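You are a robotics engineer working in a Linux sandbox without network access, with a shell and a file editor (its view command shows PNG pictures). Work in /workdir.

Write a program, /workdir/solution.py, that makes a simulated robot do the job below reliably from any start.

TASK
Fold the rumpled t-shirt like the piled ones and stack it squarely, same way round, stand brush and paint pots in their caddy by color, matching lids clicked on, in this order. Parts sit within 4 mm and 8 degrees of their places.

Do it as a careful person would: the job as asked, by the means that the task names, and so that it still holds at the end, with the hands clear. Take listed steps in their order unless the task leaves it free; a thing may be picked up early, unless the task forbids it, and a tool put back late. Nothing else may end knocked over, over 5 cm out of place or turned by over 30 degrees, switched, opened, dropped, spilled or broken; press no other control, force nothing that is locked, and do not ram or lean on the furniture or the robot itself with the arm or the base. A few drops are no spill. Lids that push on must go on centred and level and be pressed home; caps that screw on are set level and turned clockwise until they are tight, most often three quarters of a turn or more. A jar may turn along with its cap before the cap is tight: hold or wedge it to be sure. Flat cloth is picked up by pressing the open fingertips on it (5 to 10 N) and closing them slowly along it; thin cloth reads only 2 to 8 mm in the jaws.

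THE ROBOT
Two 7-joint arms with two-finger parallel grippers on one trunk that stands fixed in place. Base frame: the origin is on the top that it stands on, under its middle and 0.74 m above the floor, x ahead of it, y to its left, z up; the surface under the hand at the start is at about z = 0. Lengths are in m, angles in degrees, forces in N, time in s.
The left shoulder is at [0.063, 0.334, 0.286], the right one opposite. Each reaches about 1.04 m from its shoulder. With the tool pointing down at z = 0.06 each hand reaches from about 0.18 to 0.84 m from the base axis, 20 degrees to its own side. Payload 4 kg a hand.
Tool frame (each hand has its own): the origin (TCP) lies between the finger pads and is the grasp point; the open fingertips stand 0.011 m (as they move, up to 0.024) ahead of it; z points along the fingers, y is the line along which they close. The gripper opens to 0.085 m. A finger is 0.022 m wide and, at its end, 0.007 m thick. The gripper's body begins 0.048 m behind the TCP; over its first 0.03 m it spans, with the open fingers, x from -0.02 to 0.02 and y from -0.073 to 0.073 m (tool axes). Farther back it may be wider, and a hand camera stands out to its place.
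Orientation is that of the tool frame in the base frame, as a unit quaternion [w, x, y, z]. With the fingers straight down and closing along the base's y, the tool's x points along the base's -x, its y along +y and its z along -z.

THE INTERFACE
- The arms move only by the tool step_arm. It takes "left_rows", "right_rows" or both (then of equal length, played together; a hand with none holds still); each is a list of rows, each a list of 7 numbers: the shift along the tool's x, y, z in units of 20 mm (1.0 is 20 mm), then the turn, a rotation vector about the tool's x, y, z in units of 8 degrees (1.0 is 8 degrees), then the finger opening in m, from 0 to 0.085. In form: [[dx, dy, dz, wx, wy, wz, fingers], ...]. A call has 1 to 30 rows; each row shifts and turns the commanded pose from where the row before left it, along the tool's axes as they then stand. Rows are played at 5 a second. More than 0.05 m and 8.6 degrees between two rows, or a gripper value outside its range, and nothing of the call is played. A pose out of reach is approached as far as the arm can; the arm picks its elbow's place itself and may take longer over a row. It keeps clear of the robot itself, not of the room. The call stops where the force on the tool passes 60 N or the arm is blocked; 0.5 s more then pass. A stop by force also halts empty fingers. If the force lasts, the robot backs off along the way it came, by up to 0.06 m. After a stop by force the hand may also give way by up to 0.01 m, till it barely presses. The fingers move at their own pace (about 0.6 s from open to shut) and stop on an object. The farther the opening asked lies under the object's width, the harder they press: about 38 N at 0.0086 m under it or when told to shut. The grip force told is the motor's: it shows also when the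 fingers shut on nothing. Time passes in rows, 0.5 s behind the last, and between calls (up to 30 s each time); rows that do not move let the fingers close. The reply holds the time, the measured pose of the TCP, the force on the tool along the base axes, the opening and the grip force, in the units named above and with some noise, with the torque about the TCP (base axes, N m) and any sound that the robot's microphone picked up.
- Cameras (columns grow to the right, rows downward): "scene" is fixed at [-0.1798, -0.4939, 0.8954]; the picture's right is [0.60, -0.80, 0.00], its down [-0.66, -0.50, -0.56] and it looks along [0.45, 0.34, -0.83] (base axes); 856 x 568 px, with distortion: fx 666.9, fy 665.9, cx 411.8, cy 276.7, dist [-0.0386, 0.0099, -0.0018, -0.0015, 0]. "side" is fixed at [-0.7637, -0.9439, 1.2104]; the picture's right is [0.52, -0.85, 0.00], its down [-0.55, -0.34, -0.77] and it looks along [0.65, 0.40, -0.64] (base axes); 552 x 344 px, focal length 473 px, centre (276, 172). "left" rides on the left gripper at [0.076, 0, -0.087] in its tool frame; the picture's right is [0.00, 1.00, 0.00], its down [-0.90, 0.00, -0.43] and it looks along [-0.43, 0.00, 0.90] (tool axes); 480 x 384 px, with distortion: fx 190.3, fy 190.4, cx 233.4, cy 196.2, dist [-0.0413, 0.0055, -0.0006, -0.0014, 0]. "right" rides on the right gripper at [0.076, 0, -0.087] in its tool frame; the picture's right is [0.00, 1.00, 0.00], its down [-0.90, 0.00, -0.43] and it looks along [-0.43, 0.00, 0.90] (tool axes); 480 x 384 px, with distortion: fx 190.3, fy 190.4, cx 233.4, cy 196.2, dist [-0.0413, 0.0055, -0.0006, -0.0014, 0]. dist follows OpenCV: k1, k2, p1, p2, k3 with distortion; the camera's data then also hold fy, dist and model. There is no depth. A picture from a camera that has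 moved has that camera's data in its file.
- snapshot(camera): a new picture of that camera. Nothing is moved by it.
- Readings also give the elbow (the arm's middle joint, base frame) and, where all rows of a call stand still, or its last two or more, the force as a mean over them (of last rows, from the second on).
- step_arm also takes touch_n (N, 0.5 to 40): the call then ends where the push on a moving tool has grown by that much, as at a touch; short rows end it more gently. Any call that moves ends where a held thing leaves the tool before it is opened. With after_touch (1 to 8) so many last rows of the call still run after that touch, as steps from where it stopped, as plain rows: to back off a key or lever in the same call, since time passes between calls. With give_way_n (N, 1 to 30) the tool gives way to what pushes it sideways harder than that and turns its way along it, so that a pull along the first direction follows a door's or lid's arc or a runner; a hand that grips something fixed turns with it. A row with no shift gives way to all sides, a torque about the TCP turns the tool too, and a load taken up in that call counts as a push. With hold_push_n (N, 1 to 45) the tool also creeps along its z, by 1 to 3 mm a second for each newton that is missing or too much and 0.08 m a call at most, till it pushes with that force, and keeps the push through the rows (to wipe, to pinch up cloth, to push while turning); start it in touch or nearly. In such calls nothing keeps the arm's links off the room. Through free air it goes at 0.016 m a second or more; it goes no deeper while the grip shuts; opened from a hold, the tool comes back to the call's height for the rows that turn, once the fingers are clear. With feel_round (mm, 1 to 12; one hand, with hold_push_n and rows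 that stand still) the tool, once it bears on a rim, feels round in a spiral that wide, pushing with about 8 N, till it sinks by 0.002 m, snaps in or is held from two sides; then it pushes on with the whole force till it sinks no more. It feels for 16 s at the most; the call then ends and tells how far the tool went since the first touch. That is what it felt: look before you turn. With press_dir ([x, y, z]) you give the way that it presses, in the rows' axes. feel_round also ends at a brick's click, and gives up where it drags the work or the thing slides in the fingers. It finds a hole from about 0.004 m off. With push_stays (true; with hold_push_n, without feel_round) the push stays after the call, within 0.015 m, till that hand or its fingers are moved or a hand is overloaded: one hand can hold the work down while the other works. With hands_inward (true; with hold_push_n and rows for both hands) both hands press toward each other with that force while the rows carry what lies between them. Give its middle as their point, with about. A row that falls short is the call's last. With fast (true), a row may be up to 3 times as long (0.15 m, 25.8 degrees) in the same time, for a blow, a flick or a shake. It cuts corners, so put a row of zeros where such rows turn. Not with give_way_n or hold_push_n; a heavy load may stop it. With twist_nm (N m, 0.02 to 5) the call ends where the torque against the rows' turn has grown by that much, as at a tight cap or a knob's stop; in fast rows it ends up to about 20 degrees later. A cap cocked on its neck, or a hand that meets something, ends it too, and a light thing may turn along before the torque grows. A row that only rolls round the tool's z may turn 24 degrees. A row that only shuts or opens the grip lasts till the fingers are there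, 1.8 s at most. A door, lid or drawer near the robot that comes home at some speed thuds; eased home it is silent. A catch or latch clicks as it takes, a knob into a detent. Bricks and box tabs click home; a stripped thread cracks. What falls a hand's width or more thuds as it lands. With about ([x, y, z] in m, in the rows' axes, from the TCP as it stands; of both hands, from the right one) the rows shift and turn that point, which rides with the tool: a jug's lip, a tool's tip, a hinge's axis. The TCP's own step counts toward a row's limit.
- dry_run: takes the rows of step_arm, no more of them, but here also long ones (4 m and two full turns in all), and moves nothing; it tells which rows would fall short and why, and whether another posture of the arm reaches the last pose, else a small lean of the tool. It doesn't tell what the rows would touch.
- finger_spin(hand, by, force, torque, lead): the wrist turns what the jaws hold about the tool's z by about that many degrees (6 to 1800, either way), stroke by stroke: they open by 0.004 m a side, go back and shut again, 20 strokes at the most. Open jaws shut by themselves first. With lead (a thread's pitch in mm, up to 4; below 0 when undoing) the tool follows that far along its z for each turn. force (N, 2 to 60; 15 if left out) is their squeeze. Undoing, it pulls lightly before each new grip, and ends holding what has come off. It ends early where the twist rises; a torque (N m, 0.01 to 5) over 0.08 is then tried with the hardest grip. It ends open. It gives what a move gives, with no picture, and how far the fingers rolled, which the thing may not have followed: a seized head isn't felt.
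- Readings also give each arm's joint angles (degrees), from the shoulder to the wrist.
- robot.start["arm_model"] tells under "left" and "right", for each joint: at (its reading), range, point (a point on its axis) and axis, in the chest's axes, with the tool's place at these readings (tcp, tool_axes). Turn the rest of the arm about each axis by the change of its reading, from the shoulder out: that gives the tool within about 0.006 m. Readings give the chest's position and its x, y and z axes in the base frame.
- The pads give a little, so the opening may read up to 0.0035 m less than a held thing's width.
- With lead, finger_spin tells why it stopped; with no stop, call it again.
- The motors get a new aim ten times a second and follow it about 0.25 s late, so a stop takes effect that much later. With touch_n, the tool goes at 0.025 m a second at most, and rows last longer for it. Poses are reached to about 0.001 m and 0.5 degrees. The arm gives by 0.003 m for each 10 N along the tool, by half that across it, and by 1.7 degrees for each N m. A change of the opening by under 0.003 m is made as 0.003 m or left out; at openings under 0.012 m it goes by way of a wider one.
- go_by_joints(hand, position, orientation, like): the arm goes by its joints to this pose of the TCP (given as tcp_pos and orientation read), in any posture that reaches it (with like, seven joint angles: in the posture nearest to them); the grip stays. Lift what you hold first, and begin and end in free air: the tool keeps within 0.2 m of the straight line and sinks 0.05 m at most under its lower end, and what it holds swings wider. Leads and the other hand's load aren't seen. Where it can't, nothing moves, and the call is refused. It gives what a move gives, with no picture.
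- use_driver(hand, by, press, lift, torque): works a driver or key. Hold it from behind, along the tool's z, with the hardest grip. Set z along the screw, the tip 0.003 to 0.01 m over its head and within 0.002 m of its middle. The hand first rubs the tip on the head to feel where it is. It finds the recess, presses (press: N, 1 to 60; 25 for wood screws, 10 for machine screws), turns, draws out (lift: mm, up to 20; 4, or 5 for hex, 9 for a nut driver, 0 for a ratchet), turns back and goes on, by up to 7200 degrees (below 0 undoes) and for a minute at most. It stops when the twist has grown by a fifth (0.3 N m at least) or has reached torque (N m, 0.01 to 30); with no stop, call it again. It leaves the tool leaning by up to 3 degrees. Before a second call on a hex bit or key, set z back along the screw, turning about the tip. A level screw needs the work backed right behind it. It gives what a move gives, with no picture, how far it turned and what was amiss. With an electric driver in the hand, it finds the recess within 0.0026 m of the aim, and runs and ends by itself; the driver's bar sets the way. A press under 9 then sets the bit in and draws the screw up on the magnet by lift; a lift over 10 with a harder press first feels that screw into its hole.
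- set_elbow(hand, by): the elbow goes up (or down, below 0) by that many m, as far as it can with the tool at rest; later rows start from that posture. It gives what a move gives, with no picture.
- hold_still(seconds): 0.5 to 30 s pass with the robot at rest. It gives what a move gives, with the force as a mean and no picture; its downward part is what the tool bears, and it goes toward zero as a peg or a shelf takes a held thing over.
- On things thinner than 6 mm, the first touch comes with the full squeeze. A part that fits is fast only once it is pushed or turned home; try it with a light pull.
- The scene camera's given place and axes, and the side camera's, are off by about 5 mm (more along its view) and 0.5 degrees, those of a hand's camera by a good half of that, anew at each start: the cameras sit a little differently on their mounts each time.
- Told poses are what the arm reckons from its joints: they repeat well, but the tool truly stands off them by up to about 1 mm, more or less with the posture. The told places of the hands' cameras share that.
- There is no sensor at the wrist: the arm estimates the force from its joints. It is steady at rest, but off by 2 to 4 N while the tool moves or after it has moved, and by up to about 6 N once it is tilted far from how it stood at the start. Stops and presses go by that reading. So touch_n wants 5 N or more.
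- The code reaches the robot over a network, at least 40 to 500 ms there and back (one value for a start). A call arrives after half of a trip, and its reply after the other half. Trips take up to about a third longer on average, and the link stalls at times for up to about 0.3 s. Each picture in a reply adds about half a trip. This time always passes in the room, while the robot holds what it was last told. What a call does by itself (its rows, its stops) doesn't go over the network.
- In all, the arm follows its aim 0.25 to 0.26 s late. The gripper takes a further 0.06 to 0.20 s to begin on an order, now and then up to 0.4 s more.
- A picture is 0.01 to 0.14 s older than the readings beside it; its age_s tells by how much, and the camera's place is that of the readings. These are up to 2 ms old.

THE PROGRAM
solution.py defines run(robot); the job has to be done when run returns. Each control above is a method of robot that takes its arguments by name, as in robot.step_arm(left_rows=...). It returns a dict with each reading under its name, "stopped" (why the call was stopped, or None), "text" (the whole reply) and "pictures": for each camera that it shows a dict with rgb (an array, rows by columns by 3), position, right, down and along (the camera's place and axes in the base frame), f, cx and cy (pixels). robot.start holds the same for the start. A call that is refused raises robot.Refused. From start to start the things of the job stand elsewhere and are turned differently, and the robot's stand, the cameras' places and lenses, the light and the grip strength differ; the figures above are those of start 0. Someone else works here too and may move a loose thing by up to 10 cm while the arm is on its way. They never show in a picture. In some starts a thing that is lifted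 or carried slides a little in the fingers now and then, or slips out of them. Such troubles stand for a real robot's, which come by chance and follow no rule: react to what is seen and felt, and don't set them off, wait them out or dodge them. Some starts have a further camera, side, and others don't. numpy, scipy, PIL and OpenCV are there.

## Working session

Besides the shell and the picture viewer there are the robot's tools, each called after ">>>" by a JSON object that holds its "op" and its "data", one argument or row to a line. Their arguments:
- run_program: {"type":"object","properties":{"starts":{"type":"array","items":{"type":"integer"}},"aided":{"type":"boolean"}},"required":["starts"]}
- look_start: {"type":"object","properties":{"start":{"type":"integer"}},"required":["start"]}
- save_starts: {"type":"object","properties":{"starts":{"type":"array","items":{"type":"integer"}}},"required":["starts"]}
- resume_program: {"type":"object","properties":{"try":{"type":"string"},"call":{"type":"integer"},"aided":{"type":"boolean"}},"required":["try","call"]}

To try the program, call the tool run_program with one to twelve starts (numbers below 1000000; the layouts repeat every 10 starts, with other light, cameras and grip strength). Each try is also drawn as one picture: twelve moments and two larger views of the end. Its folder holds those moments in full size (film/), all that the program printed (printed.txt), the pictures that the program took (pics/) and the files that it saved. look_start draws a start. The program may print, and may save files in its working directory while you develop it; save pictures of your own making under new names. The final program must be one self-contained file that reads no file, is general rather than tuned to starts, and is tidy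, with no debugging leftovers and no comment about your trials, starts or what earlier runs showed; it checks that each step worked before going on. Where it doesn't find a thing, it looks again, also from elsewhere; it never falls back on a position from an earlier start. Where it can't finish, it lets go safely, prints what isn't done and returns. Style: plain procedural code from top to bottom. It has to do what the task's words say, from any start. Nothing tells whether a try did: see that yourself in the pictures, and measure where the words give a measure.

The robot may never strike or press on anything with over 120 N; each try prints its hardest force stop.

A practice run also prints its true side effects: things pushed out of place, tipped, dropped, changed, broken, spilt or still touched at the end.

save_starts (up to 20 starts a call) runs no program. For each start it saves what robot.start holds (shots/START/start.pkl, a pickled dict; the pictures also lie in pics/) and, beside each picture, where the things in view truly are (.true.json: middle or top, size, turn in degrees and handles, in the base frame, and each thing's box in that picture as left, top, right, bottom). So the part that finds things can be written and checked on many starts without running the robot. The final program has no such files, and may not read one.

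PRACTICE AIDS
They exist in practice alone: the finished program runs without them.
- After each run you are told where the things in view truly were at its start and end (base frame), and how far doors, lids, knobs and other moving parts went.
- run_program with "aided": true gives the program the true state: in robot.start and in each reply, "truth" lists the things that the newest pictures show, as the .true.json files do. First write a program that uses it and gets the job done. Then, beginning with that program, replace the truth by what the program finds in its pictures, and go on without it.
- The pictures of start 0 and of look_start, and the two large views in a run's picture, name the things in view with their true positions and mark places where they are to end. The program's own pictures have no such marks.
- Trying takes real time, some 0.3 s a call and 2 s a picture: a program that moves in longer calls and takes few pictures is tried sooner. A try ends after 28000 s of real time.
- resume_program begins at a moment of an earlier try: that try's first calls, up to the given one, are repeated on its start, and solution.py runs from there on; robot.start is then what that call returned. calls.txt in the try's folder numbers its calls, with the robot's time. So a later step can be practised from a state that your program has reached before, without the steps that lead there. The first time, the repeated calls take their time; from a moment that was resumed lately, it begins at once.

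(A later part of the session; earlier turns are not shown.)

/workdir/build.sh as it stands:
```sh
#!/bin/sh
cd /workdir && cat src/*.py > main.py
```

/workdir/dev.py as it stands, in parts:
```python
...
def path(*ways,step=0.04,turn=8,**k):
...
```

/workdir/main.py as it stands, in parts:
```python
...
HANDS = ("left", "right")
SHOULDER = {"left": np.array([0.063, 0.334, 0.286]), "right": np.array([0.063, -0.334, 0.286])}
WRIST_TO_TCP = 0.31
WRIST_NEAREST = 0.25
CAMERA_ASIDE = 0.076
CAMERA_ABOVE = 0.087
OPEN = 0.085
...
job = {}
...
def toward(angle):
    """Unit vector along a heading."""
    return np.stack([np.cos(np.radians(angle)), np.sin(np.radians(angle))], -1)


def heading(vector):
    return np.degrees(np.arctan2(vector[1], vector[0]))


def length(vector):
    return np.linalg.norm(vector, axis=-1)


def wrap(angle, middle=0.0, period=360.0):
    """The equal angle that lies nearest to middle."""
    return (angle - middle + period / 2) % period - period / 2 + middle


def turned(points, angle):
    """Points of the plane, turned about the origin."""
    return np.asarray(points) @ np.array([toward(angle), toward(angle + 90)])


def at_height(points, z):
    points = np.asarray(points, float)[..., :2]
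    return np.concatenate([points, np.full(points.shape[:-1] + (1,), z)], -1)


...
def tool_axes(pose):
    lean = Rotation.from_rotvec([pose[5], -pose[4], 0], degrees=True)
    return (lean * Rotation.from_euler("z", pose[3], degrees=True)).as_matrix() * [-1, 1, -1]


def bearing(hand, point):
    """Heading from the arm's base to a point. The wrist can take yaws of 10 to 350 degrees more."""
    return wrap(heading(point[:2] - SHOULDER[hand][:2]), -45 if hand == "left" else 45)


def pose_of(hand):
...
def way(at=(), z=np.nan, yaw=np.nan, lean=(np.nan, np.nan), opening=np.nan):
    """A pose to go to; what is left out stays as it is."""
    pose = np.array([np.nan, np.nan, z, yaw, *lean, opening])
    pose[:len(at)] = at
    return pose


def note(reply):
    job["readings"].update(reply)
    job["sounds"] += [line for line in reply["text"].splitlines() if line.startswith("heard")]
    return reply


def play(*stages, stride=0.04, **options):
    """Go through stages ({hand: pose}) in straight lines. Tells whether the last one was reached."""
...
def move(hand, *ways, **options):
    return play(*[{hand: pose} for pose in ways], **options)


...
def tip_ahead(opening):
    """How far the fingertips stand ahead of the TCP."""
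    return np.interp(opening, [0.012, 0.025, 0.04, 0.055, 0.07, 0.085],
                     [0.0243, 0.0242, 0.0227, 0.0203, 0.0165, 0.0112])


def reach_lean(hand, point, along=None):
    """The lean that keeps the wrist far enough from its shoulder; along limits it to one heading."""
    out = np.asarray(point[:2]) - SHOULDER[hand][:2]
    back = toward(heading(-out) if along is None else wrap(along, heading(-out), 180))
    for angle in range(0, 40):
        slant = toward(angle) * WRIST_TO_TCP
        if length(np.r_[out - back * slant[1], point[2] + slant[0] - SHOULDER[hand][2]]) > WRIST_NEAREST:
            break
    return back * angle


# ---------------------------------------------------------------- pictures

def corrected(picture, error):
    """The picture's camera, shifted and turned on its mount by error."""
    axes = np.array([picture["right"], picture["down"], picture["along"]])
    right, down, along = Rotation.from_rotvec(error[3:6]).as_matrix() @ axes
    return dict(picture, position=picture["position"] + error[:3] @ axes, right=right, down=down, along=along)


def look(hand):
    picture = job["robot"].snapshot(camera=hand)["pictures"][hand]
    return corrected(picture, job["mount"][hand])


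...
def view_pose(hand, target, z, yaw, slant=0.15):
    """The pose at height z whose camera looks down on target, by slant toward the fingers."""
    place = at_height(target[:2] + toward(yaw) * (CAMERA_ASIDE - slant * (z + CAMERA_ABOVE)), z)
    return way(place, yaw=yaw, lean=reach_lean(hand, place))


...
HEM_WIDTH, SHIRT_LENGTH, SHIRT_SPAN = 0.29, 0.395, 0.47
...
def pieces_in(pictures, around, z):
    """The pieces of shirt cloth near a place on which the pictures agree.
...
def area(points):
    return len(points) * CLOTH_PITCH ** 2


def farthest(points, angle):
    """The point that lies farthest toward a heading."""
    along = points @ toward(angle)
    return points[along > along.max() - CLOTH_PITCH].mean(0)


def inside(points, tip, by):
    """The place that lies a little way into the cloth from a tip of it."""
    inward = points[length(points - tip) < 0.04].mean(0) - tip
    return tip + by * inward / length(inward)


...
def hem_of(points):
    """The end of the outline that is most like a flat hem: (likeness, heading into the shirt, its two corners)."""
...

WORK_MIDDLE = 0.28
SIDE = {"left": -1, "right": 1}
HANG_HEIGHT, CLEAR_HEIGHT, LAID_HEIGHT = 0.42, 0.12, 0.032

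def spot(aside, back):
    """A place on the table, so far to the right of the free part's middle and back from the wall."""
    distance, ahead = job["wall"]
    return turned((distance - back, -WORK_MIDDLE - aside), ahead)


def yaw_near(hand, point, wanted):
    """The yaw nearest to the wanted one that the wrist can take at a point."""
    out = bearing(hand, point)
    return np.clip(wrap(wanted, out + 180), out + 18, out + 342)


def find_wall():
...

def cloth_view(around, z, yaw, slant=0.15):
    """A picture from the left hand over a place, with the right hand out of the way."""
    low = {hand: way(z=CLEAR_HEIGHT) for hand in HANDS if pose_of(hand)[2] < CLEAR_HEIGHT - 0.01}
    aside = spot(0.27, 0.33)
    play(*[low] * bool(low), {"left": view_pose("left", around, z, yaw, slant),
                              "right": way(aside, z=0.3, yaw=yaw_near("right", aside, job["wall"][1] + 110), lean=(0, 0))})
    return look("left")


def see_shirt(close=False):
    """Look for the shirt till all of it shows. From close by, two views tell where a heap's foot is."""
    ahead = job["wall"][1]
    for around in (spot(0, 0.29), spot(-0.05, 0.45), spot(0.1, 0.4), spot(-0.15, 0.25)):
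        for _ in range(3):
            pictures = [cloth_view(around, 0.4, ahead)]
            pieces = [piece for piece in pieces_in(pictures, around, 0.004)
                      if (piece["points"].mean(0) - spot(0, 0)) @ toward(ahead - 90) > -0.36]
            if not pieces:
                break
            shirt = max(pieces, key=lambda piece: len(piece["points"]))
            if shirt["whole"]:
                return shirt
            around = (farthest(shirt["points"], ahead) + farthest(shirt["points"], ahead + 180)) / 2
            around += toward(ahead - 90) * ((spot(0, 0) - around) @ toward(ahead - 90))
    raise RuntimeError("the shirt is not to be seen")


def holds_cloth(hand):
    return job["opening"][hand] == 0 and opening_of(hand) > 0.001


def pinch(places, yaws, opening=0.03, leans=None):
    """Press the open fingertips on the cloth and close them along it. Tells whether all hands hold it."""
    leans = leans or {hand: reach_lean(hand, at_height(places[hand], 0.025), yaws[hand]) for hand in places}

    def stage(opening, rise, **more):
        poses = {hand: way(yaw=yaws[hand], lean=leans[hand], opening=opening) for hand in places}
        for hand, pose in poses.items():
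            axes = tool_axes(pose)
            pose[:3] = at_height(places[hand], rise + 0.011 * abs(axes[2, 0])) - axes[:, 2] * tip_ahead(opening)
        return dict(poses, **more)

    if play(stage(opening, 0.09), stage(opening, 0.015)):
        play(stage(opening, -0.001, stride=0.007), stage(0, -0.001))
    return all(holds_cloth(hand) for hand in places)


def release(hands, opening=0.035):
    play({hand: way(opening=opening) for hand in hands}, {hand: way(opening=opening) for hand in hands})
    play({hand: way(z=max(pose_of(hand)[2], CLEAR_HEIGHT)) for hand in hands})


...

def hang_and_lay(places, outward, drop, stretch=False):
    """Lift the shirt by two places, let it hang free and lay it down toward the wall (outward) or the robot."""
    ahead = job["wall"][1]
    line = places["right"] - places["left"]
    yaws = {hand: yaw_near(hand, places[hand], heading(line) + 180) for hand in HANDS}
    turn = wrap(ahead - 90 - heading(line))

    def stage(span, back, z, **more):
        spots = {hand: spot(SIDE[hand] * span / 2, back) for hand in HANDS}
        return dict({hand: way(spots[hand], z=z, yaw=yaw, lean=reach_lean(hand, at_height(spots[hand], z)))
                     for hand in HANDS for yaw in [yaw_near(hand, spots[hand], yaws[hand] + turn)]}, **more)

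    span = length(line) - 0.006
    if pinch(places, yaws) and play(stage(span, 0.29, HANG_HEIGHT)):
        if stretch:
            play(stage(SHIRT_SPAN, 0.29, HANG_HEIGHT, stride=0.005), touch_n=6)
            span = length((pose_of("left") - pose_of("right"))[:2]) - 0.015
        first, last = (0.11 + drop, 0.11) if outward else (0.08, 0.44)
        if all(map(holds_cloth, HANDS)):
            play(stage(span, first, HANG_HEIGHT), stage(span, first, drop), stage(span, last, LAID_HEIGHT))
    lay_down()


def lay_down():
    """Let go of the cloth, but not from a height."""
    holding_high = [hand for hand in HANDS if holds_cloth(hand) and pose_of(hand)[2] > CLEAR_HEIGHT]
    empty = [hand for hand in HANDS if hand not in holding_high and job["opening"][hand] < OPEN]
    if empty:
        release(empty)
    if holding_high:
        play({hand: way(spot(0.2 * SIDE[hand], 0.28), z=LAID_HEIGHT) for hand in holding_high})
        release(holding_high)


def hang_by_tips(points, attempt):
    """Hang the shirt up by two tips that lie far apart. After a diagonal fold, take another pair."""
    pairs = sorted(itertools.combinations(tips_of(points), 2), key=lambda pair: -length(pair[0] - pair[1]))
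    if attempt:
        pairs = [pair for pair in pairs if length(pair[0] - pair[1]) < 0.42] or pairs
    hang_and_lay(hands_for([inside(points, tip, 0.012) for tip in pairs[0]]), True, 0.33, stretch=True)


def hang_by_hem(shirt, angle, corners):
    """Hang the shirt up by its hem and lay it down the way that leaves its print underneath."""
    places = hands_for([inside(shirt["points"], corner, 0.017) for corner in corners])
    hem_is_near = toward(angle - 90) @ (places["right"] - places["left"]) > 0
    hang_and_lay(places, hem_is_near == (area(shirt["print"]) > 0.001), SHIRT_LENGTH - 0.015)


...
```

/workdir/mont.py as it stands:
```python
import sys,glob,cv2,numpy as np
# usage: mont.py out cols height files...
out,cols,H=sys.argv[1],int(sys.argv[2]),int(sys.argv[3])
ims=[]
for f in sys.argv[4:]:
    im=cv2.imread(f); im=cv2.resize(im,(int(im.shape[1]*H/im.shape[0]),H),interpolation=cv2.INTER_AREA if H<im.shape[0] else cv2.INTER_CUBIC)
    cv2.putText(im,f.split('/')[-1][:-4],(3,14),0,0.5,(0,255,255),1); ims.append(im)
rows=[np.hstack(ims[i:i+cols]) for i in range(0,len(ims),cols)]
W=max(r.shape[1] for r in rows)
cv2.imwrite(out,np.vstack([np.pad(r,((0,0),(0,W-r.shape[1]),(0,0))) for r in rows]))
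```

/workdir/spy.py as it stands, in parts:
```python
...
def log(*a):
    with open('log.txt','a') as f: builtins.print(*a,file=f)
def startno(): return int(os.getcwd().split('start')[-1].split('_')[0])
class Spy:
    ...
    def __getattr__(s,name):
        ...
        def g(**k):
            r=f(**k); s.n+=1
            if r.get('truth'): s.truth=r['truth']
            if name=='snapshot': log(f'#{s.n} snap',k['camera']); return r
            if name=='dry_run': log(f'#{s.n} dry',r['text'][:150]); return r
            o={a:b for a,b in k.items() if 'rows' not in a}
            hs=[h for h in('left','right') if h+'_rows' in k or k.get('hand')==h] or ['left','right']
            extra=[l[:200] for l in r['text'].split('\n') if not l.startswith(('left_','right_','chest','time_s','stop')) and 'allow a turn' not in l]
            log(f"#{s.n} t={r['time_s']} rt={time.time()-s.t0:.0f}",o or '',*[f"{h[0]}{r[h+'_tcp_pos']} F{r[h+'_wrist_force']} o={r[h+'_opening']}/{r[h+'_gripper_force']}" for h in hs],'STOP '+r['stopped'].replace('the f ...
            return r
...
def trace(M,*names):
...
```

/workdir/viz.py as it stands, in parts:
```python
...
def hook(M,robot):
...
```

```bash
cd /workdir; python - <<'E'
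f='src/a_core.py'; s=open(f).read()
s=s.replace('''WRIST_NEAREST = 0.25
''','''WRIST_NEAREST, WRIST_FARTHEST = 0.25, 0.68
''')
a=s.index('def reach_lean'); b=s.index('# ---------------------------------------------------------------- pictures')
s=s[:a]+'''def reach_lean(hand, point, along=None):
    """The least lean that brings the wrist within its shoulder's reach; along limits it to one heading."""
    out = np.asarray(point[:2]) - SHOULDER[hand][:2]
    inward = heading(-out if length(out) < 0.4 else out)
    line = toward(inward if along is None else wrap(along, inward, 180))
    for angle in range(0, 40):
        slant = toward(angle) * WRIST_TO_TCP
        reach = length(np.r_[out - line * slant[1], point[2] + slant[0] - SHOULDER[hand][2]])
        if WRIST_NEAREST < reach < WRIST_FARTHEST:
            break
    return line * angle


def straighten(hand):
    """Bring the elbow upright over the line from shoulder to wrist, where it is least in the other arm's way."""
    pose, sign = pose_of(hand), 1 if hand == "right" else -1
    out = bearing(hand, pose)
    joints = [sign * out, 30, 0, 60, 0, 90, sign * (pose[3] - out - 180)]
    note(job["robot"].go_by_joints(hand=hand, position=pose[:3].tolist(), like=[float(each) for each in joints],
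                                   orientation=job["readings"][hand + "_orientation"]))


'''+s[b:]
open(f,'w').write(s)

f='src/b1_shirt_see.py'; s=open(f).read()
s+='''

def frame_of(points, angle, corners):
    """The flat shirt's own axes: the middle of its hem, and the heading from there to its collar."""
    along = points @ toward(angle)
    hem = np.mean(corners, 0)
    return hem, heading(points[along > along.max() - 0.025].mean(0) - hem)


def in_frame(points, frame):
    return turned(points - frame[0], -frame[1])


def from_frame(points, frame):
    return frame[0] + turned(points, frame[1])


def outline_of(piece):
    """A folded shirt's (middle, heading toward its collar) and its (length, width). The print is at the other end."""
    middle, _, angle = cv2.minAreaRect(piece["points"].astype(np.float32))
    frame = np.array(middle), wrap(angle, heading(middle - piece["print"].mean(0)), 90)
    return frame, np.ptp(in_frame(piece["points"], frame), axis=0)
'''
open(f,'w').write(s)

f='src/b2_shirt_do.py'; s=open(f).read()
s=s.replace('''def hang_and_lay(places, outward, drop, stretch=False):''','''def hang_and_lay(places, outward, drop, middle, stretch=False):''')
s=s.replace('spot(SIDE[hand] * span / 2, back)','spot(middle + SIDE[hand] * span / 2, back)')
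s=s.replace('''        if stretch:
            play(stage(SHIRT_SPAN, 0.29, HANG_HEIGHT, stride=0.005), touch_n=6)
            span = length((pose_of("left") - pose_of("right"))[:2]) - 0.015
''','''        if stretch and span < SLACK_SPAN:
            taut = not play(stage(SLACK_SPAN, 0.29, HANG_HEIGHT, stride=0.005), touch_n=5)
            span = length((pose_of("left") - pose_of("right"))[:2]) - 0.02 * taut
''')
s=s.replace('WORK_MIDDLE = 0.28\n','WORK_MIDDLE = 0.28\nSLACK_SPAN = 0.41\n')
s=s.replace('True, 0.33, stretch=True)','True, 0.33, 0, stretch=True)').replace('SHIRT_LENGTH - 0.015)','SHIRT_LENGTH - 0.015, FOLD_MIDDLE)')
s=s.replace('SIDE = {','FOLD_MIDDLE = 0.04\nSIDE = {')
s=s.replace('''    if holding_high:
        play({hand: way(spot(0.2 * SIDE[hand], 0.28), z=LAID_HEIGHT) for hand in holding_high})
        release(holding_high)
''','''    if len(holding_high) == 1:
        hand, other = HANDS if holding_high == ["left"] else HANDS[::-1]
        play({other: park(other)})
        move(hand, way(spot(-0.1 * SIDE[hand], 0.28), z=HANG_HEIGHT, lean=(0, 0)))
    if holding_high:
        play({hand: way(spot(0.2 * SIDE[hand], 0.28), z=LAID_HEIGHT) for hand in holding_high})
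        release(holding_high)
''')
a=s.index('def cloth_view'); b=s.index('def see_shirt')
s=s[:a]+'''def park(hand):
    """A pose beside the free part of the table, out of the other arm's way."""
    place = spot(0.3 * SIDE[hand], 0.4 if hand == "right" else 0.18)
    return way(place, z=0.3, yaw=bearing(hand, place) + 180, lean=(0, 0))


def cloth_view(around, z, yaw):
    low = {hand: way(z=CLEAR_HEIGHT) for hand in HANDS if pose_of(hand)[2] < CLEAR_HEIGHT - 0.01}
    view = view_pose("left", around, z, yaw, 0.17)
    view[6] = OPEN
    if not play(*[low] * bool(low), {"left": view, "right": park("right")}):
        move("right", park("right"))
        move("left", view)
    return look("left")


'''+s[b:]
s=s.replace('''def see_shirt(close=False):
    """Look for the shirt till all of it shows. From close by, two views tell where a heap's foot is."""''','''def see_shirt(first=None):
    """Look for the shirt from above till all of it shows."""''')
s=s.replace('for around in (spot(0, 0.29), spot','for around in (spot(0, 0.29) if first is None else first, spot')
s=s.replace('''            pictures = [cloth_view(around, 0.4, ahead)]
            pieces = [piece for piece in pieces_in(pictures, around, 0.004)''','''            pieces = [piece for piece in pieces_in([cloth_view(around, 0.4, ahead)], around, 0.004)''')
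s+='''

def spread_shirt():
    """Hang the shirt up and lay it down till it lies flat on its face. Returns its own axes."""
    by_hem = 0
    for attempt in range(12):
        shirt = see_shirt()
        points = shirt["points"]
        likeness, angle, corners = hem_of(points)
        if likeness < 0.86 or area(points) < 0.06 or by_hem == 3:
            hang_by_tips(points, attempt)
            by_hem = 0
            continue
        frame = frame_of(points, angle, corners)
        along, across = in_frame(points, frame).T
        if (by_hem and area(shirt["print"]) < 0.001 and along.max() > SHIRT_LENGTH - 0.03
                and min(across.max(), -across.min()) > HEM_WIDTH / 2 + 0.02 / by_hem
                and abs(wrap(frame[1] - job["wall"][1], 0, 180)) < 12):
            return frame, shirt
        hang_by_hem(shirt, angle, corners)
        by_hem += 1
    raise RuntimeError("the shirt does not come to lie flat")


# ---------------------------------------------------------------- folding and stacking the shirt

FOLDED_LENGTH, FOLDED_WIDTH = 0.195, 0.176
PILE_TOP = 0.04


def fold_over(starts, ends, yaws, thickness, leans=None):
    """Pinch the cloth, carry it over in an arc and let go. Tells whether it stayed in the fingers."""
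    arc = []
    for angle in np.linspace(0, 180, 13)[1:]:
        arc.append({})
        for hand, start in starts.items():
            level, rise = toward(angle) * [-0.5, 0.36] + [0.5, 0]
            place = at_height(start + (ends[hand] - start) * level,
                              length(ends[hand] - start) * rise + thickness * angle / 180)
            lean = reach_lean(hand, place + [0, 0, 0.025]) + (leans[hand] if leans else 0)
            arc[-1][hand] = at_fingertips(place, yaws[hand], lean, 0)
    folded = pinch(starts, yaws, leans=leans) and play(*arc) and all(map(holds_cloth, starts))
    release(starts)
    return folded


def fold_side(frame, shirt, side):
    """Fold in all that lies beyond the folded width on one side. Returns the shirt as it then lies, or None."""
    edge = FOLDED_WIDTH / 2
    for _ in range(4):
        points = in_frame(shirt["points"], frame) * [1, side]
        beyond = points[points[:, 1] > edge + 0.012]
        if area(beyond) < 0.0003:
            return shirt
        tips = [farthest(beyond, 135), farthest(beyond[beyond[:, 0] > beyond[:, 0].mean()], 80)]
        if length(tips[0] - tips[1]) < 0.18:
            tips = [farthest(beyond, 90)]
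        tips = sorted((inside(points, tip, 0.014) for tip in tips),
                      key=lambda tip: -from_frame(tip, frame) @ toward(job["wall"][1]))
        starts = {hand: from_frame(tip * [1, side], frame) for hand, tip in zip(HANDS, tips)}
        ends = {hand: from_frame([tip[0], (2 * edge - tip[1]) * side], frame) for hand, tip in zip(HANDS, tips)}
        along = wrap(frame[1], job["wall"][1], 180)
        fold_over(starts, ends, {"left": along, "right": along + 180}, 0.012)
        shirt = see_shirt(from_frame([SHIRT_LENGTH / 2, 0], frame))
    return None


def fold_half(frame, shirt):
    """Fold the strip's hem up to just short of its collar. Returns the shirt as it then lies."""
    points = in_frame(shirt["points"], frame)
    crease = points[:, 0].max() - FOLDED_LENGTH
    tips = [inside(points, farthest(points, angle), 0.02) for angle in (150, -150)]
    tips.sort(key=lambda tip: from_frame(tip, frame) @ toward(job["wall"][1] - 90))
    starts = {hand: from_frame(tip, frame) for hand, tip in zip(HANDS, tips)}
    ends = {hand: from_frame([2 * crease - tip[0] - 0.01, tip[1]], frame) for hand, tip in zip(HANDS, tips)}
    along = wrap(frame[1], job["wall"][1], 180)
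    right_yaw = along + (15 if abs(wrap(frame[1] - along)) > 90 else 180)
    fold_over(starts, ends, {"left": along, "right": right_yaw}, 0.022,
              {hand: 8 * toward(along + 90 * SIDE[hand]) for hand in HANDS})
    return see_shirt(from_frame([SHIRT_LENGTH * 0.75, 0], frame))


def see_pile(first=None):
    """Look for the pile beside the left arm till all of it shows."""
    for around in (np.array([-0.12, 0.15]) if first is None else first, np.array([-0.2, 0.1]), np.array([-0.16, 0.25])):
        for _ in range(3):
            view = view_pose("left", around, 0.28, bearing("left", around) + 90)
            view[6] = OPEN
            go_round("left", view)
            pieces = [piece for piece in pieces_in([look("left")], around, PILE_TOP - 0.008)
                      if area(piece["points"]) > 0.01 and len(piece["print"])]
            if not pieces:
                break
            pile = min(pieces, key=lambda piece: length(piece["points"].mean(0) - around))
            if pile["whole"]:
                return pile
            around = pile["points"].mean(0)
    raise RuntimeError("the pile is not to be seen")


def go_round(hand, goal, **options):
    """Go to a pose at height on a curve round the arm's own base."""
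    now, base = pose_of(hand), SHOULDER[hand][:2]
    goal = np.where(np.isnan(goal), now, goal)
    first, last = ([bearing(hand, pose), length(pose[:2] - base), *pose[2:]] for pose in (now, goal))
    ways = []
    for share in np.linspace(0, 1, 2 + int(abs(last[0] - first[0]) / 20))[1:]:
        angle, radius, *rest = np.add(np.multiply(first, 1 - share), np.multiply(last, share))
        radius += (min(radius, 0.19) - radius) * (1 - abs(2 * share - 1)) * (abs(last[0] - first[0]) > 45)
        ways.append(np.r_[base + radius * toward(angle), rest])
    return move(hand, *ways, **options)


def lay_on_pile(frame, shirt, pile):
    """Lift the folded shirt by its crease and lay it on the pile from the collar end on, which turns it face up."""
    points = in_frame(shirt["points"], frame)
    crease = points[points[:, 0] < points[:, 0].min() + 0.04]
    grip = np.array([np.percentile(points[abs(points[:, 1]) < 0.03, 0], 1) + 0.018,
                     (crease[:, 1].min() + crease[:, 1].max()) / 2])
    hang = points[:, 0].max() - grip[0]
    place = from_frame(grip, frame)
    yaw = yaw_near("left", place, job["wall"][1] - 90)
    if not pinch({"left": place}, {"left": yaw}, 0.05):
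        return False
    (middle, angle), size = outline_of(pile)
    high = PILE_TOP + hang + 0.06
    lifted = move("left", way(z=0.06), way(from_frame(grip + [0.05, 0], frame), z=0.17), way(z=high), stride=0.025)
    yaw += wrap(angle + 180 - frame[1], -90)
    collar, crease = (middle + toward(angle) * along for along in (size[0] / 2, 0.012 - size[0] / 2))
    lean = toward(angle) * 15
    return (lifted and go_round("left", at_fingertips(at_height(collar, high - 0.024), yaw, lean, 0), stride=0.025)
            and move("left", at_fingertips(at_height(collar, PILE_TOP + hang - 0.015), yaw, lean, 0),
                     at_fingertips(at_height(crease, PILE_TOP + 0.016), yaw, lean, 0), stride=0.02))
'''
a=s.index('def pinch('); b=s.index('def release(')
s=s[:a]+'''def at_fingertips(point, yaw, lean, opening):
    """The pose that has the fingertips' lowest edge at a point."""
    axes = tool_axes(way(yaw=yaw, lean=lean))
    place = point + [0, 0, 0.011 * abs(axes[2, 0]) + opening / 2 * abs(axes[2, 1])] - axes[:, 2] * tip_ahead(opening)
    return way(place, yaw=yaw, lean=lean, opening=opening)


def pinch(places, yaws, opening=0.03, leans=None):
    """Press the open fingertips on the cloth and close them along it. Tells whether all hands hold it."""
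    leans = {hand: reach_lean(hand, at_height(places[hand], 0.025)) + (leans[hand] if leans else 0) for hand in places}

    def stage(opening, z, **more):
        return dict({hand: at_fingertips(at_height(places[hand], z), yaws[hand], leans[hand], opening)
                     for hand in places}, **more)

    if play(stage(opening, 0.09), stage(opening, 0.015)):
        play(stage(opening, -0.001, stride=0.007), stage(0, -0.001))
    return all(holds_cloth(hand) for hand in places)


'''+s[b:]
s=s.replace('''    play({hand: way(opening=opening) for hand in hands}, {hand: way(opening=opening) for hand in hands})
    play({hand: way(z=max(pose_of(hand)[2], CLEAR_HEIGHT)) for hand in hands})''','''    play(*[{hand: way(opening=opening) for hand in hands}] * 2,
         {hand: way(z=max(pose_of(hand)[2] + 0.06, CLEAR_HEIGHT)) for hand in hands})''')
open(f,'w').write(s)
E
./build.sh
python - <<'E'
s=open('/workdir/spy.py').read()
s=s.replace('''o={r[h+'_opening']}/{r[h+'_gripper_force']}" for h in hs]''','''o={r[h+'_opening']}/{r[h+'_gripper_force']} q3={r[h+'_joint angles'][2]:.0f}" for h in hs]''').replace("if 'rows' not in a}","if 'rows' not in a and a not in('position','orientation','like','press_dir')}").replace("l[:200] for l","l.replace('hand out of reach, approached as far as the arm can','SHORT')[:200] for l")
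open('/workdir/spy.py','w').write(s)
E
cat > solution.py <<'E'
import sys; sys.path.insert(0,'/workdir')
import main as M, viz
from main import *
from spy import *
trace(M,'wall_in','hem_of','frame_of','outline_of','fold_over')
def run(robot):
    robot=Spy(robot); viz.hook(M,robot); k=startno()
    job.update(robot=robot,readings=dict(robot.start),opening={h:OPEN for h in HANDS},mount={h:np.zeros(6) for h in HANDS},sounds=[],caddy=None,labels=None,seated=[])
    move('right',way([0.38,-0.38,0.3],yaw=150)); straighten('right')
    find_wall(); straighten('left')
    frame,sh=spread_shirt()
    for side in (1,-1):
        sh=fold_side(frame,sh,side)
        if sh is None: return
    sh=fold_half(frame,sh)
    pile=see_pile(); M.outline_of(pile)
    go_round('left',way(sh['points'].mean(0),z=0.2,yaw=0,lean=(0,0)))
    log('LAY',lay_on_pile(frame,sh,pile)); robot.snapshot(camera='scene'); release(['left'],0.05)
    M.outline_of(see_pile(pile['points'].mean(0)))
E
```

```text
(no output)
```

>>> {"op": "run_program", "data": {
  "starts": [0,1,3,7,9],
  "aided": true
}}

```text
start 0: the program ran to its end; ended at 289 s after 90 calls; force stops 0; side effects: none; picture: runs/022_start0/film.png
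truly, at the start (base frame, m): purple t-shirt middle [0.14, -0.099, 0.032], its own corners (two of the hem, then the upper outer ends) [[0.094, -0.18, 0.004], [0.162, -0.13, 0.001], [0.242, -0.096, 0.003], [0.052, -0.063, 0.009]], the middle of its top edge [0.165, -0.012, 0.01], 22% lying open; orange paint pot middle [0.364, -0.435, 0.028], turned -45.0 degrees; black paint pot middle [0.415, -0.486, 0.028], turned -45.0 degrees; green paint pot middle [0.313, -0.384, 0.028], turned -45.0 degrees; stencil brush middle [0.272, -0.527, 0.042], turned -45.0 degrees; orange pot lid middle [0.37, -0.537, 0.012], turned -45.0 degrees; black pot lid middle [0.262, -0.429, 0.012], turned -45.0 degrees; green pot lid middle [0.316, -0.483, 0.012], turned -45.0 degrees; paint caddy middle [0.428, -0.371, 0.018], turned -45.0 degrees; paint board middle [0.357, -0.442, 0.003], turned -45.0 degrees; orange napkin middle [0.737, -0.148, 0.014], its own corners [[0.801, -0.157, 0.001], [0.782, -0.065, 0.004], [0.633, -0.167, 0.001], [0.773, -0.258, 0.001]], 34% lying open
truly, at the end (base frame, m): purple t-shirt middle [-0.136, 0.136, 0.057], its own corners (two of the hem, then the upper outer ends) [[-0.141, 0.245, 0.042], [-0.049, 0.207, 0.042], [-0.173, 0.148, 0.068], [-0.208, 0.132, 0.048]], the middle of its top edge [-0.13, 0.208, 0.085], 24% lying open; orange paint pot middle [0.364, -0.435, 0.028], turned -45.0 degrees; black paint pot middle [0.415, -0.486, 0.028], turned -45.0 degrees; green paint pot middle [0.313, -0.384, 0.028], turned -45.0 degrees; stencil brush middle [0.272, -0.527, 0.042], turned -45.0 degrees; orange pot lid middle [0.37, -0.537, 0.012], turned -45.0 degrees; black pot lid middle [0.262, -0.429, 0.012], turned -45.0 degrees; green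 pot lid middle [0.316, -0.483, 0.012], turned -45.0 degrees; folded purple t-shirt middle [-0.109, 0.174, 0.03], turned -25.0 degrees; folded purple t-shirt middle [-0.114, 0.183, 0.01], turned -28.0 degrees; paint caddy middle [0.428, -0.371, 0.018], turned -45.0 degrees; orange napkin middle [0.737, -0.148, 0.014], its own corners [[0.801, -0.157, 0.001], [0.782, -0.065, 0.004], [0.633, -0.167, 0.001], [0.773, -0.258, 0.001]], 34% lying open; paint board middle [0.357, -0.442, 0.003], turned -45.0 degrees

start 1: the program crashed; ended at 292 s after 91 calls; force stops 0; side effects: none; picture: runs/022_start1/film.png
truly, at the start (base frame, m): purple t-shirt middle [0.104, -0.134, 0.032], its own corners (two of the hem, then the upper outer ends) [[0.059, -0.216, 0.004], [0.127, -0.165, 0.001], [0.207, -0.132, 0.003], [0.017, -0.099, 0.009]], the middle of its top edge [0.129, -0.047, 0.01], 22% lying open; orange paint pot middle [0.329, -0.47, 0.028], turned -45.0 degrees; black paint pot middle [0.38, -0.521, 0.028], turned -45.0 degrees; green paint pot middle [0.278, -0.419, 0.028], turned -45.0 degrees; stencil brush middle [0.237, -0.562, 0.042], turned -45.0 degrees; orange pot lid middle [0.334, -0.572, 0.012], turned -45.0 degrees; black pot lid middle [0.227, -0.465, 0.012], turned -45.0 degrees; green pot lid middle [0.281, -0.518, 0.012], turned -45.0 degrees; paint caddy middle [0.392, -0.407, 0.018], turned -45.0 degrees; paint board middle [0.322, -0.477, 0.003], turned -45.0 degrees; orange napkin middle [0.701, -0.183, 0.014], its own corners [[0.766, -0.192, 0.001], [0.746, -0.101, 0.004], [0.598, -0.202, 0.001], [0.738, -0.294, 0.001]], 34% lying open
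truly, at the end (base frame, m): purple t-shirt middle [0.428, -0.047, 0.006], its own corners (two of the hem, then the upper outer ends) [[0.421, 0.164, 0.016], [0.634, 0.013, 0.01], [0.482, -0.206, 0.001], [0.297, 0.024, 0.001]], the middle of its top edge [0.305, -0.169, 0.002], 82% lying open; orange paint pot middle [0.329, -0.47, 0.028], turned -45.0 degrees; black paint pot middle [0.38, -0.521, 0.028], turned -45.0 degrees; green paint pot middle [0.278, -0.419, 0.028], turned -45.0 degrees; stencil brush middle [0.237, -0.562, 0.042], turned -45.0 degrees; orange pot lid middle [0.334, -0.572, 0.012], turned -45.0 degrees; black pot lid middle [0.227, -0.465, 0.012], turned -45.0 degrees; green pot lid middle [0.281, -0.518, 0.012], turned -45.0 degrees; orange napkin middle [0.701, -0.183, 0.014], its own corners [[0.766, -0.192, 0.001], [0.746, -0.101, 0.004], [0.598, -0.202, 0.001], [0.738, -0.294, 0.001]], 34% lying open; paint caddy middle [0.392, -0.407, 0.018], turned -45.0 degrees
Traceback (most recent call last):
  File "solution.py", line 11, in run
    frame,sh=spread_shirt()
             ~~~~~~~~~~~~^^
  File "/workdir/main.py", line 498, in spread_shirt
    raise RuntimeError("the shirt does not come to lie flat")
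RuntimeError: the shirt does not come to lie flat

start 3: the program crashed; ended at 301 s after 91 calls; force stops 0; side effects: none; picture: runs/022_start3/film.png
truly, at the start (base frame, m): purple t-shirt middle [0.14, -0.169, 0.032], its own corners (two of the hem, then the upper outer ends) [[0.094, -0.251, 0.004], [0.162, -0.201, 0.001], [0.242, -0.167, 0.003], [0.052, -0.134, 0.009]], the middle of its top edge [0.165, -0.082, 0.01], 22% lying open; orange paint pot middle [0.364, -0.506, 0.028], turned -45.0 degrees; black paint pot middle [0.415, -0.556, 0.028], turned -45.0 degrees; green paint pot middle [0.313, -0.455, 0.028], turned -45.0 degrees; stencil brush middle [0.272, -0.598, 0.042], turned -45.0 degrees; orange pot lid middle [0.37, -0.607, 0.012], turned -45.0 degrees; black pot lid middle [0.262, -0.5, 0.012], turned -45.0 degrees; green pot lid middle [0.316, -0.554, 0.012], turned -45.0 degrees; paint caddy middle [0.428, -0.442, 0.018], turned -45.0 degrees; paint board middle [0.357, -0.513, 0.003], turned -45.0 degrees
truly, at the end (base frame, m): purple t-shirt middle [0.425, -0.015, 0.006], its own corners (two of the hem, then the upper outer ends) [[0.421, 0.169, 0.009], [0.602, -0.015, 0.01], [0.473, -0.177, 0.001], [0.276, 0.03, 0.001]], the middle of its top edge [0.3, -0.13, 0.002], 82% lying open; orange paint pot middle [0.364, -0.506, 0.028], turned -45.0 degrees; black paint pot middle [0.415, -0.556, 0.028], turned -45.0 degrees; green paint pot middle [0.313, -0.455, 0.028], turned -45.0 degrees; stencil brush middle [0.272, -0.598, 0.042], turned -45.0 degrees; orange pot lid middle [0.37, -0.607, 0.012], turned -45.0 degrees; black pot lid middle [0.262, -0.5, 0.012], turned -45.0 degrees; green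 pot lid middle [0.316, -0.554, 0.012], turned -45.0 degrees; orange napkin middle [0.737, -0.219, 0.014], its own corners [[0.801, -0.228, 0.001], [0.782, -0.136, 0.004], [0.633, -0.237, 0.001], [0.773, -0.329, 0.001]], 34% lying open
Traceback (most recent call last):
  File "solution.py", line 11, in run
    frame,sh=spread_shirt()
             ~~~~~~~~~~~~^^
  File "/workdir/main.py", line 498, in spread_shirt
    raise RuntimeError("the shirt does not come to lie flat")
RuntimeError: the shirt does not come to lie flat

start 7: the program crashed; ended at 335 s after 99 calls; force stops 0; side effects: none; picture: runs/022_start7/film.png
truly, at the start (base frame, m): purple t-shirt middle [0.069, -0.169, 0.032], its own corners (two of the hem, then the upper outer ends) [[0.023, -0.251, 0.004], [0.091, -0.201, 0.001], [0.172, -0.167, 0.003], [-0.018, -0.134, 0.009]], the middle of its top edge [0.094, -0.082, 0.01], 22% lying open; orange paint pot middle [0.293, -0.506, 0.028], turned -45.0 degrees; black paint pot middle [0.344, -0.556, 0.028], turned -45.0 degrees; green paint pot middle [0.243, -0.455, 0.028], turned -45.0 degrees; stencil brush middle [0.202, -0.598, 0.042], turned -45.0 degrees; orange pot lid middle [0.299, -0.607, 0.012], turned -45.0 degrees; black pot lid middle [0.192, -0.5, 0.012], turned -45.0 degrees; green pot lid middle [0.245, -0.554, 0.012], turned -45.0 degrees; paint board middle [0.286, -0.513, 0.003], turned -45.0 degrees
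truly, at the end (base frame, m): purple t-shirt middle [0.438, 0.002, 0.009], its own corners (two of the hem, then the upper outer ends) [[0.235, -0.035, 0.009], [0.322, 0.212, 0.007], [0.457, -0.035, 0.008], [0.473, -0.205, 0.007]], the middle of its top edge [0.572, -0.083, 0.003], 63% lying open; orange paint pot middle [0.293, -0.506, 0.028], turned -45.0 degrees; black paint pot middle [0.344, -0.556, 0.028], turned -45.0 degrees; green paint pot middle [0.243, -0.455, 0.028], turned -45.0 degrees; stencil brush middle [0.202, -0.598, 0.042], turned -45.0 degrees; orange pot lid middle [0.299, -0.607, 0.012], turned -45.0 degrees; black pot lid middle [0.192, -0.5, 0.012], turned -45.0 degrees; green pot lid middle [0.245, -0.554, 0.012], turned -45.0 degrees; orange napkin middle [0.666, -0.219, 0.014], its own corners [[0.731, -0.228, 0.001], [0.711, -0.136, 0.004], [0.562, -0.237, 0.001], [0.702, -0.329, 0.001]], 34% lying open; paint caddy middle [0.357, -0.442, 0.018], turned -45.0 degrees; folded purple t-shirt middle [-0.121, 0.128, 0.03], turned -36.0 degrees; folded purple t-shirt middle [-0.124, 0.138, 0.01], turned -39.0 degrees
Traceback (most recent call last):
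  File "solution.py", line 11, in run
    frame,sh=spread_shirt()
             ~~~~~~~~~~~~^^
  File "/workdir/main.py", line 498, in spread_shirt
    raise RuntimeError("the shirt does not come to lie flat")
RuntimeError: the shirt does not come to lie flat

start 9: the program ran to its end; ended at 228 s after 84 calls; force stops 0; side effects: none; picture: runs/022_start9/film.png
truly, at the start (base frame, m): purple t-shirt middle [0.069, -0.169, 0.032], its own corners (two of the hem, then the upper outer ends) [[0.023, -0.251, 0.004], [0.091, -0.201, 0.001], [0.172, -0.167, 0.003], [-0.018, -0.134, 0.009]], the middle of its top edge [0.094, -0.082, 0.01], 22% lying open; orange paint pot middle [0.293, -0.506, 0.028], turned -45.0 degrees; black paint pot middle [0.344, -0.556, 0.028], turned -45.0 degrees; green paint pot middle [0.243, -0.455, 0.028], turned -45.0 degrees; stencil brush middle [0.202, -0.598, 0.042], turned -45.0 degrees; orange pot lid middle [0.299, -0.607, 0.012], turned -45.0 degrees; black pot lid middle [0.192, -0.5, 0.012], turned -45.0 degrees; green pot lid middle [0.245, -0.554, 0.012], turned -45.0 degrees; orange napkin middle [0.666, -0.219, 0.014], its own corners [[0.731, -0.228, 0.001], [0.711, -0.136, 0.004], [0.562, -0.237, 0.001], [0.702, -0.329, 0.001]], 34% lying open; paint board middle [0.286, -0.513, 0.003], turned -45.0 degrees
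truly, at the end (base frame, m): purple t-shirt middle [0.363, -0.097, 0.006], its own corners (two of the hem, then the upper outer ends) [[0.411, 0.139, 0.003], [0.551, -0.027, 0.01], [0.333, -0.203, 0.018], [0.213, -0.04, 0.001]], the middle of its top edge [0.245, -0.228, 0.002], 82% lying open; orange paint pot middle [0.293, -0.506, 0.028], turned -45.0 degrees; black paint pot middle [0.344, -0.556, 0.028], turned -45.0 degrees; green paint pot middle [0.243, -0.455, 0.028], turned -45.0 degrees; stencil brush middle [0.202, -0.598, 0.042], turned -45.0 degrees; orange pot lid middle [0.299, -0.607, 0.012], turned -45.0 degrees; black pot lid middle [0.192, -0.5, 0.012], turned -45.0 degrees; green pot lid middle [0.245, -0.554, 0.012], turned -45.0 degrees; paint caddy middle [0.357, -0.442, 0.018], turned -45.0 degrees; orange napkin middle [0.665, -0.218, 0.013], its own corners [[0.731, -0.228, 0.001], [0.711, -0.136, 0.004], [0.561, -0.232, 0.001], [0.701, -0.33, 0.001]], 35% lying open; paint board middle [0.286, -0.513, 0.003], turned -45.0 degrees
```

```bash
cd /workdir; python mont.py v/a.png 9 185 $(ls runs/022_start0/m*.png | tail -n +3) $(ls runs/022_start1/m*.png | sed -n 3,11p) $(ls runs/022_start3/m*.png | sed -n 3,11p) $(ls runs/022_start9/m*.png | tail -n +3)  $(ls runs/022_start7/m*.png | tail -n +3); for s in 0 1 3 7 9; do echo $s; grep -h "SHORT\|STOP" runs/022_start$s/log.txt | sed 's/ F\[[^]]*\]//g' | cut -c1-250 | head -4; done
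```

```text
0
1
#76 t=241.7 rt=1181  l[0.4235, 0.1296, 0.1486] o=0.0297/0.1 q3=-54 r[0.4688, -0.2437, 0.1316] o=0.03/0.0 q3=9 STOP stopped in row 12 (left hand): the arm was blocked (upper arm on something outside) ['the left upper arm leant on something, up to 62 N
#90 t=288.5 rt=1381  l[0.434, 0.1473, 0.0343] o=0.0045/40.1 q3=-37 r[0.5969, -0.0221, 0.0341] o=0.0039/14.8 q3=6 STOP stopped in row 20 (left hand): the arm was blocked (upper arm on something outside) ['the left upper arm leant on something, up to 7
3
7
#63 t=216.6 rt=991  l[0.3812, -0.0141, 0.2917] o=0.004/21.7 q3=-16 r[0.3356, -0.1238, 0.2912] o=0.0036/22.0 q3=-53 STOP stopped in row 23 (left hand): the arm was blocked (hand on the other arm) 
#65 t=221.8 rt=1033  l[0.2117, 0.0564, 0.0358] o=0.0352/0.0 q3=-10 r[0.4613, -0.1857, 0.032] o=0.0348/0.1 q3=-28  ["left SHORT: row 1 (row 1: the arm can't take that pose from this posture; short by 0.0 m and 5.0 degrees)"]
#66 t=226.9 rt=1057  l[0.21, 0.0532, 0.0408] o=0.0352/0.1 q3=-61 r[0.4627, -0.1873, 0.0341] o=0.0348/0.0 q3=-28 STOP stopped in row 2 (left hand): the arm was blocked (upper arm on something outside) ['the left upper arm leant on something, up to 52 
#73 t=248.5 rt=1143 {'touch_n': 5} l[0.1905, 0.0655, 0.4188] o=0.004/22.2 q3=15 r[0.4618, -0.2051, 0.4185] o=0.0032/22.1 q3=-20 STOP stopped in row 14 (right hand): touch ['hardest press of base, trunk or arm so far: 49 N']
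9
#62 t=183.5 rt=900  l[0.5894, -0.0605, 0.0387] o=0.0297/0.0 q3=-36 r[0.433, -0.2915, 0.0283] o=0.0309/0.5 q3=-40 STOP stopped in row 3 (left hand): the arm was blocked (upper arm on something outside) ['the left upper arm leant on something, up to 63
#63 t=185.6 rt=925  l[0.5583, -0.0293, 0.0554] o=0.0015/26.5 q3=-37 r[0.3671, -0.2317, 0.0925] o=0.0036/4.4 q3=-48 STOP stopped in row 8 (left hand): the arm was blocked (upper arm on something outside) ['the left upper arm leant on something, up to 
#69 t=198.3 rt=997  l[0.5642, -0.0395, 0.0299] o=0.0033/27.2 q3=-36 r[0.3531, -0.2623, 0.0335] o=0.0024/26.9 q3=-35 STOP stopped in row 5 (left hand): the arm was blocked (upper arm on something outside) ['the left upper arm leant on something, up to
#75 t=210.4 rt=1045  l[0.5589, -0.0335, 0.0373] o=0.0036/26.5 q3=-36 r[0.3407, -0.264, 0.0359] o=0.0033/26.8 q3=-34 STOP stopped in row 7 (left hand): the arm was blocked (upper arm on something outside) ['the left upper arm leant on something, up to
```

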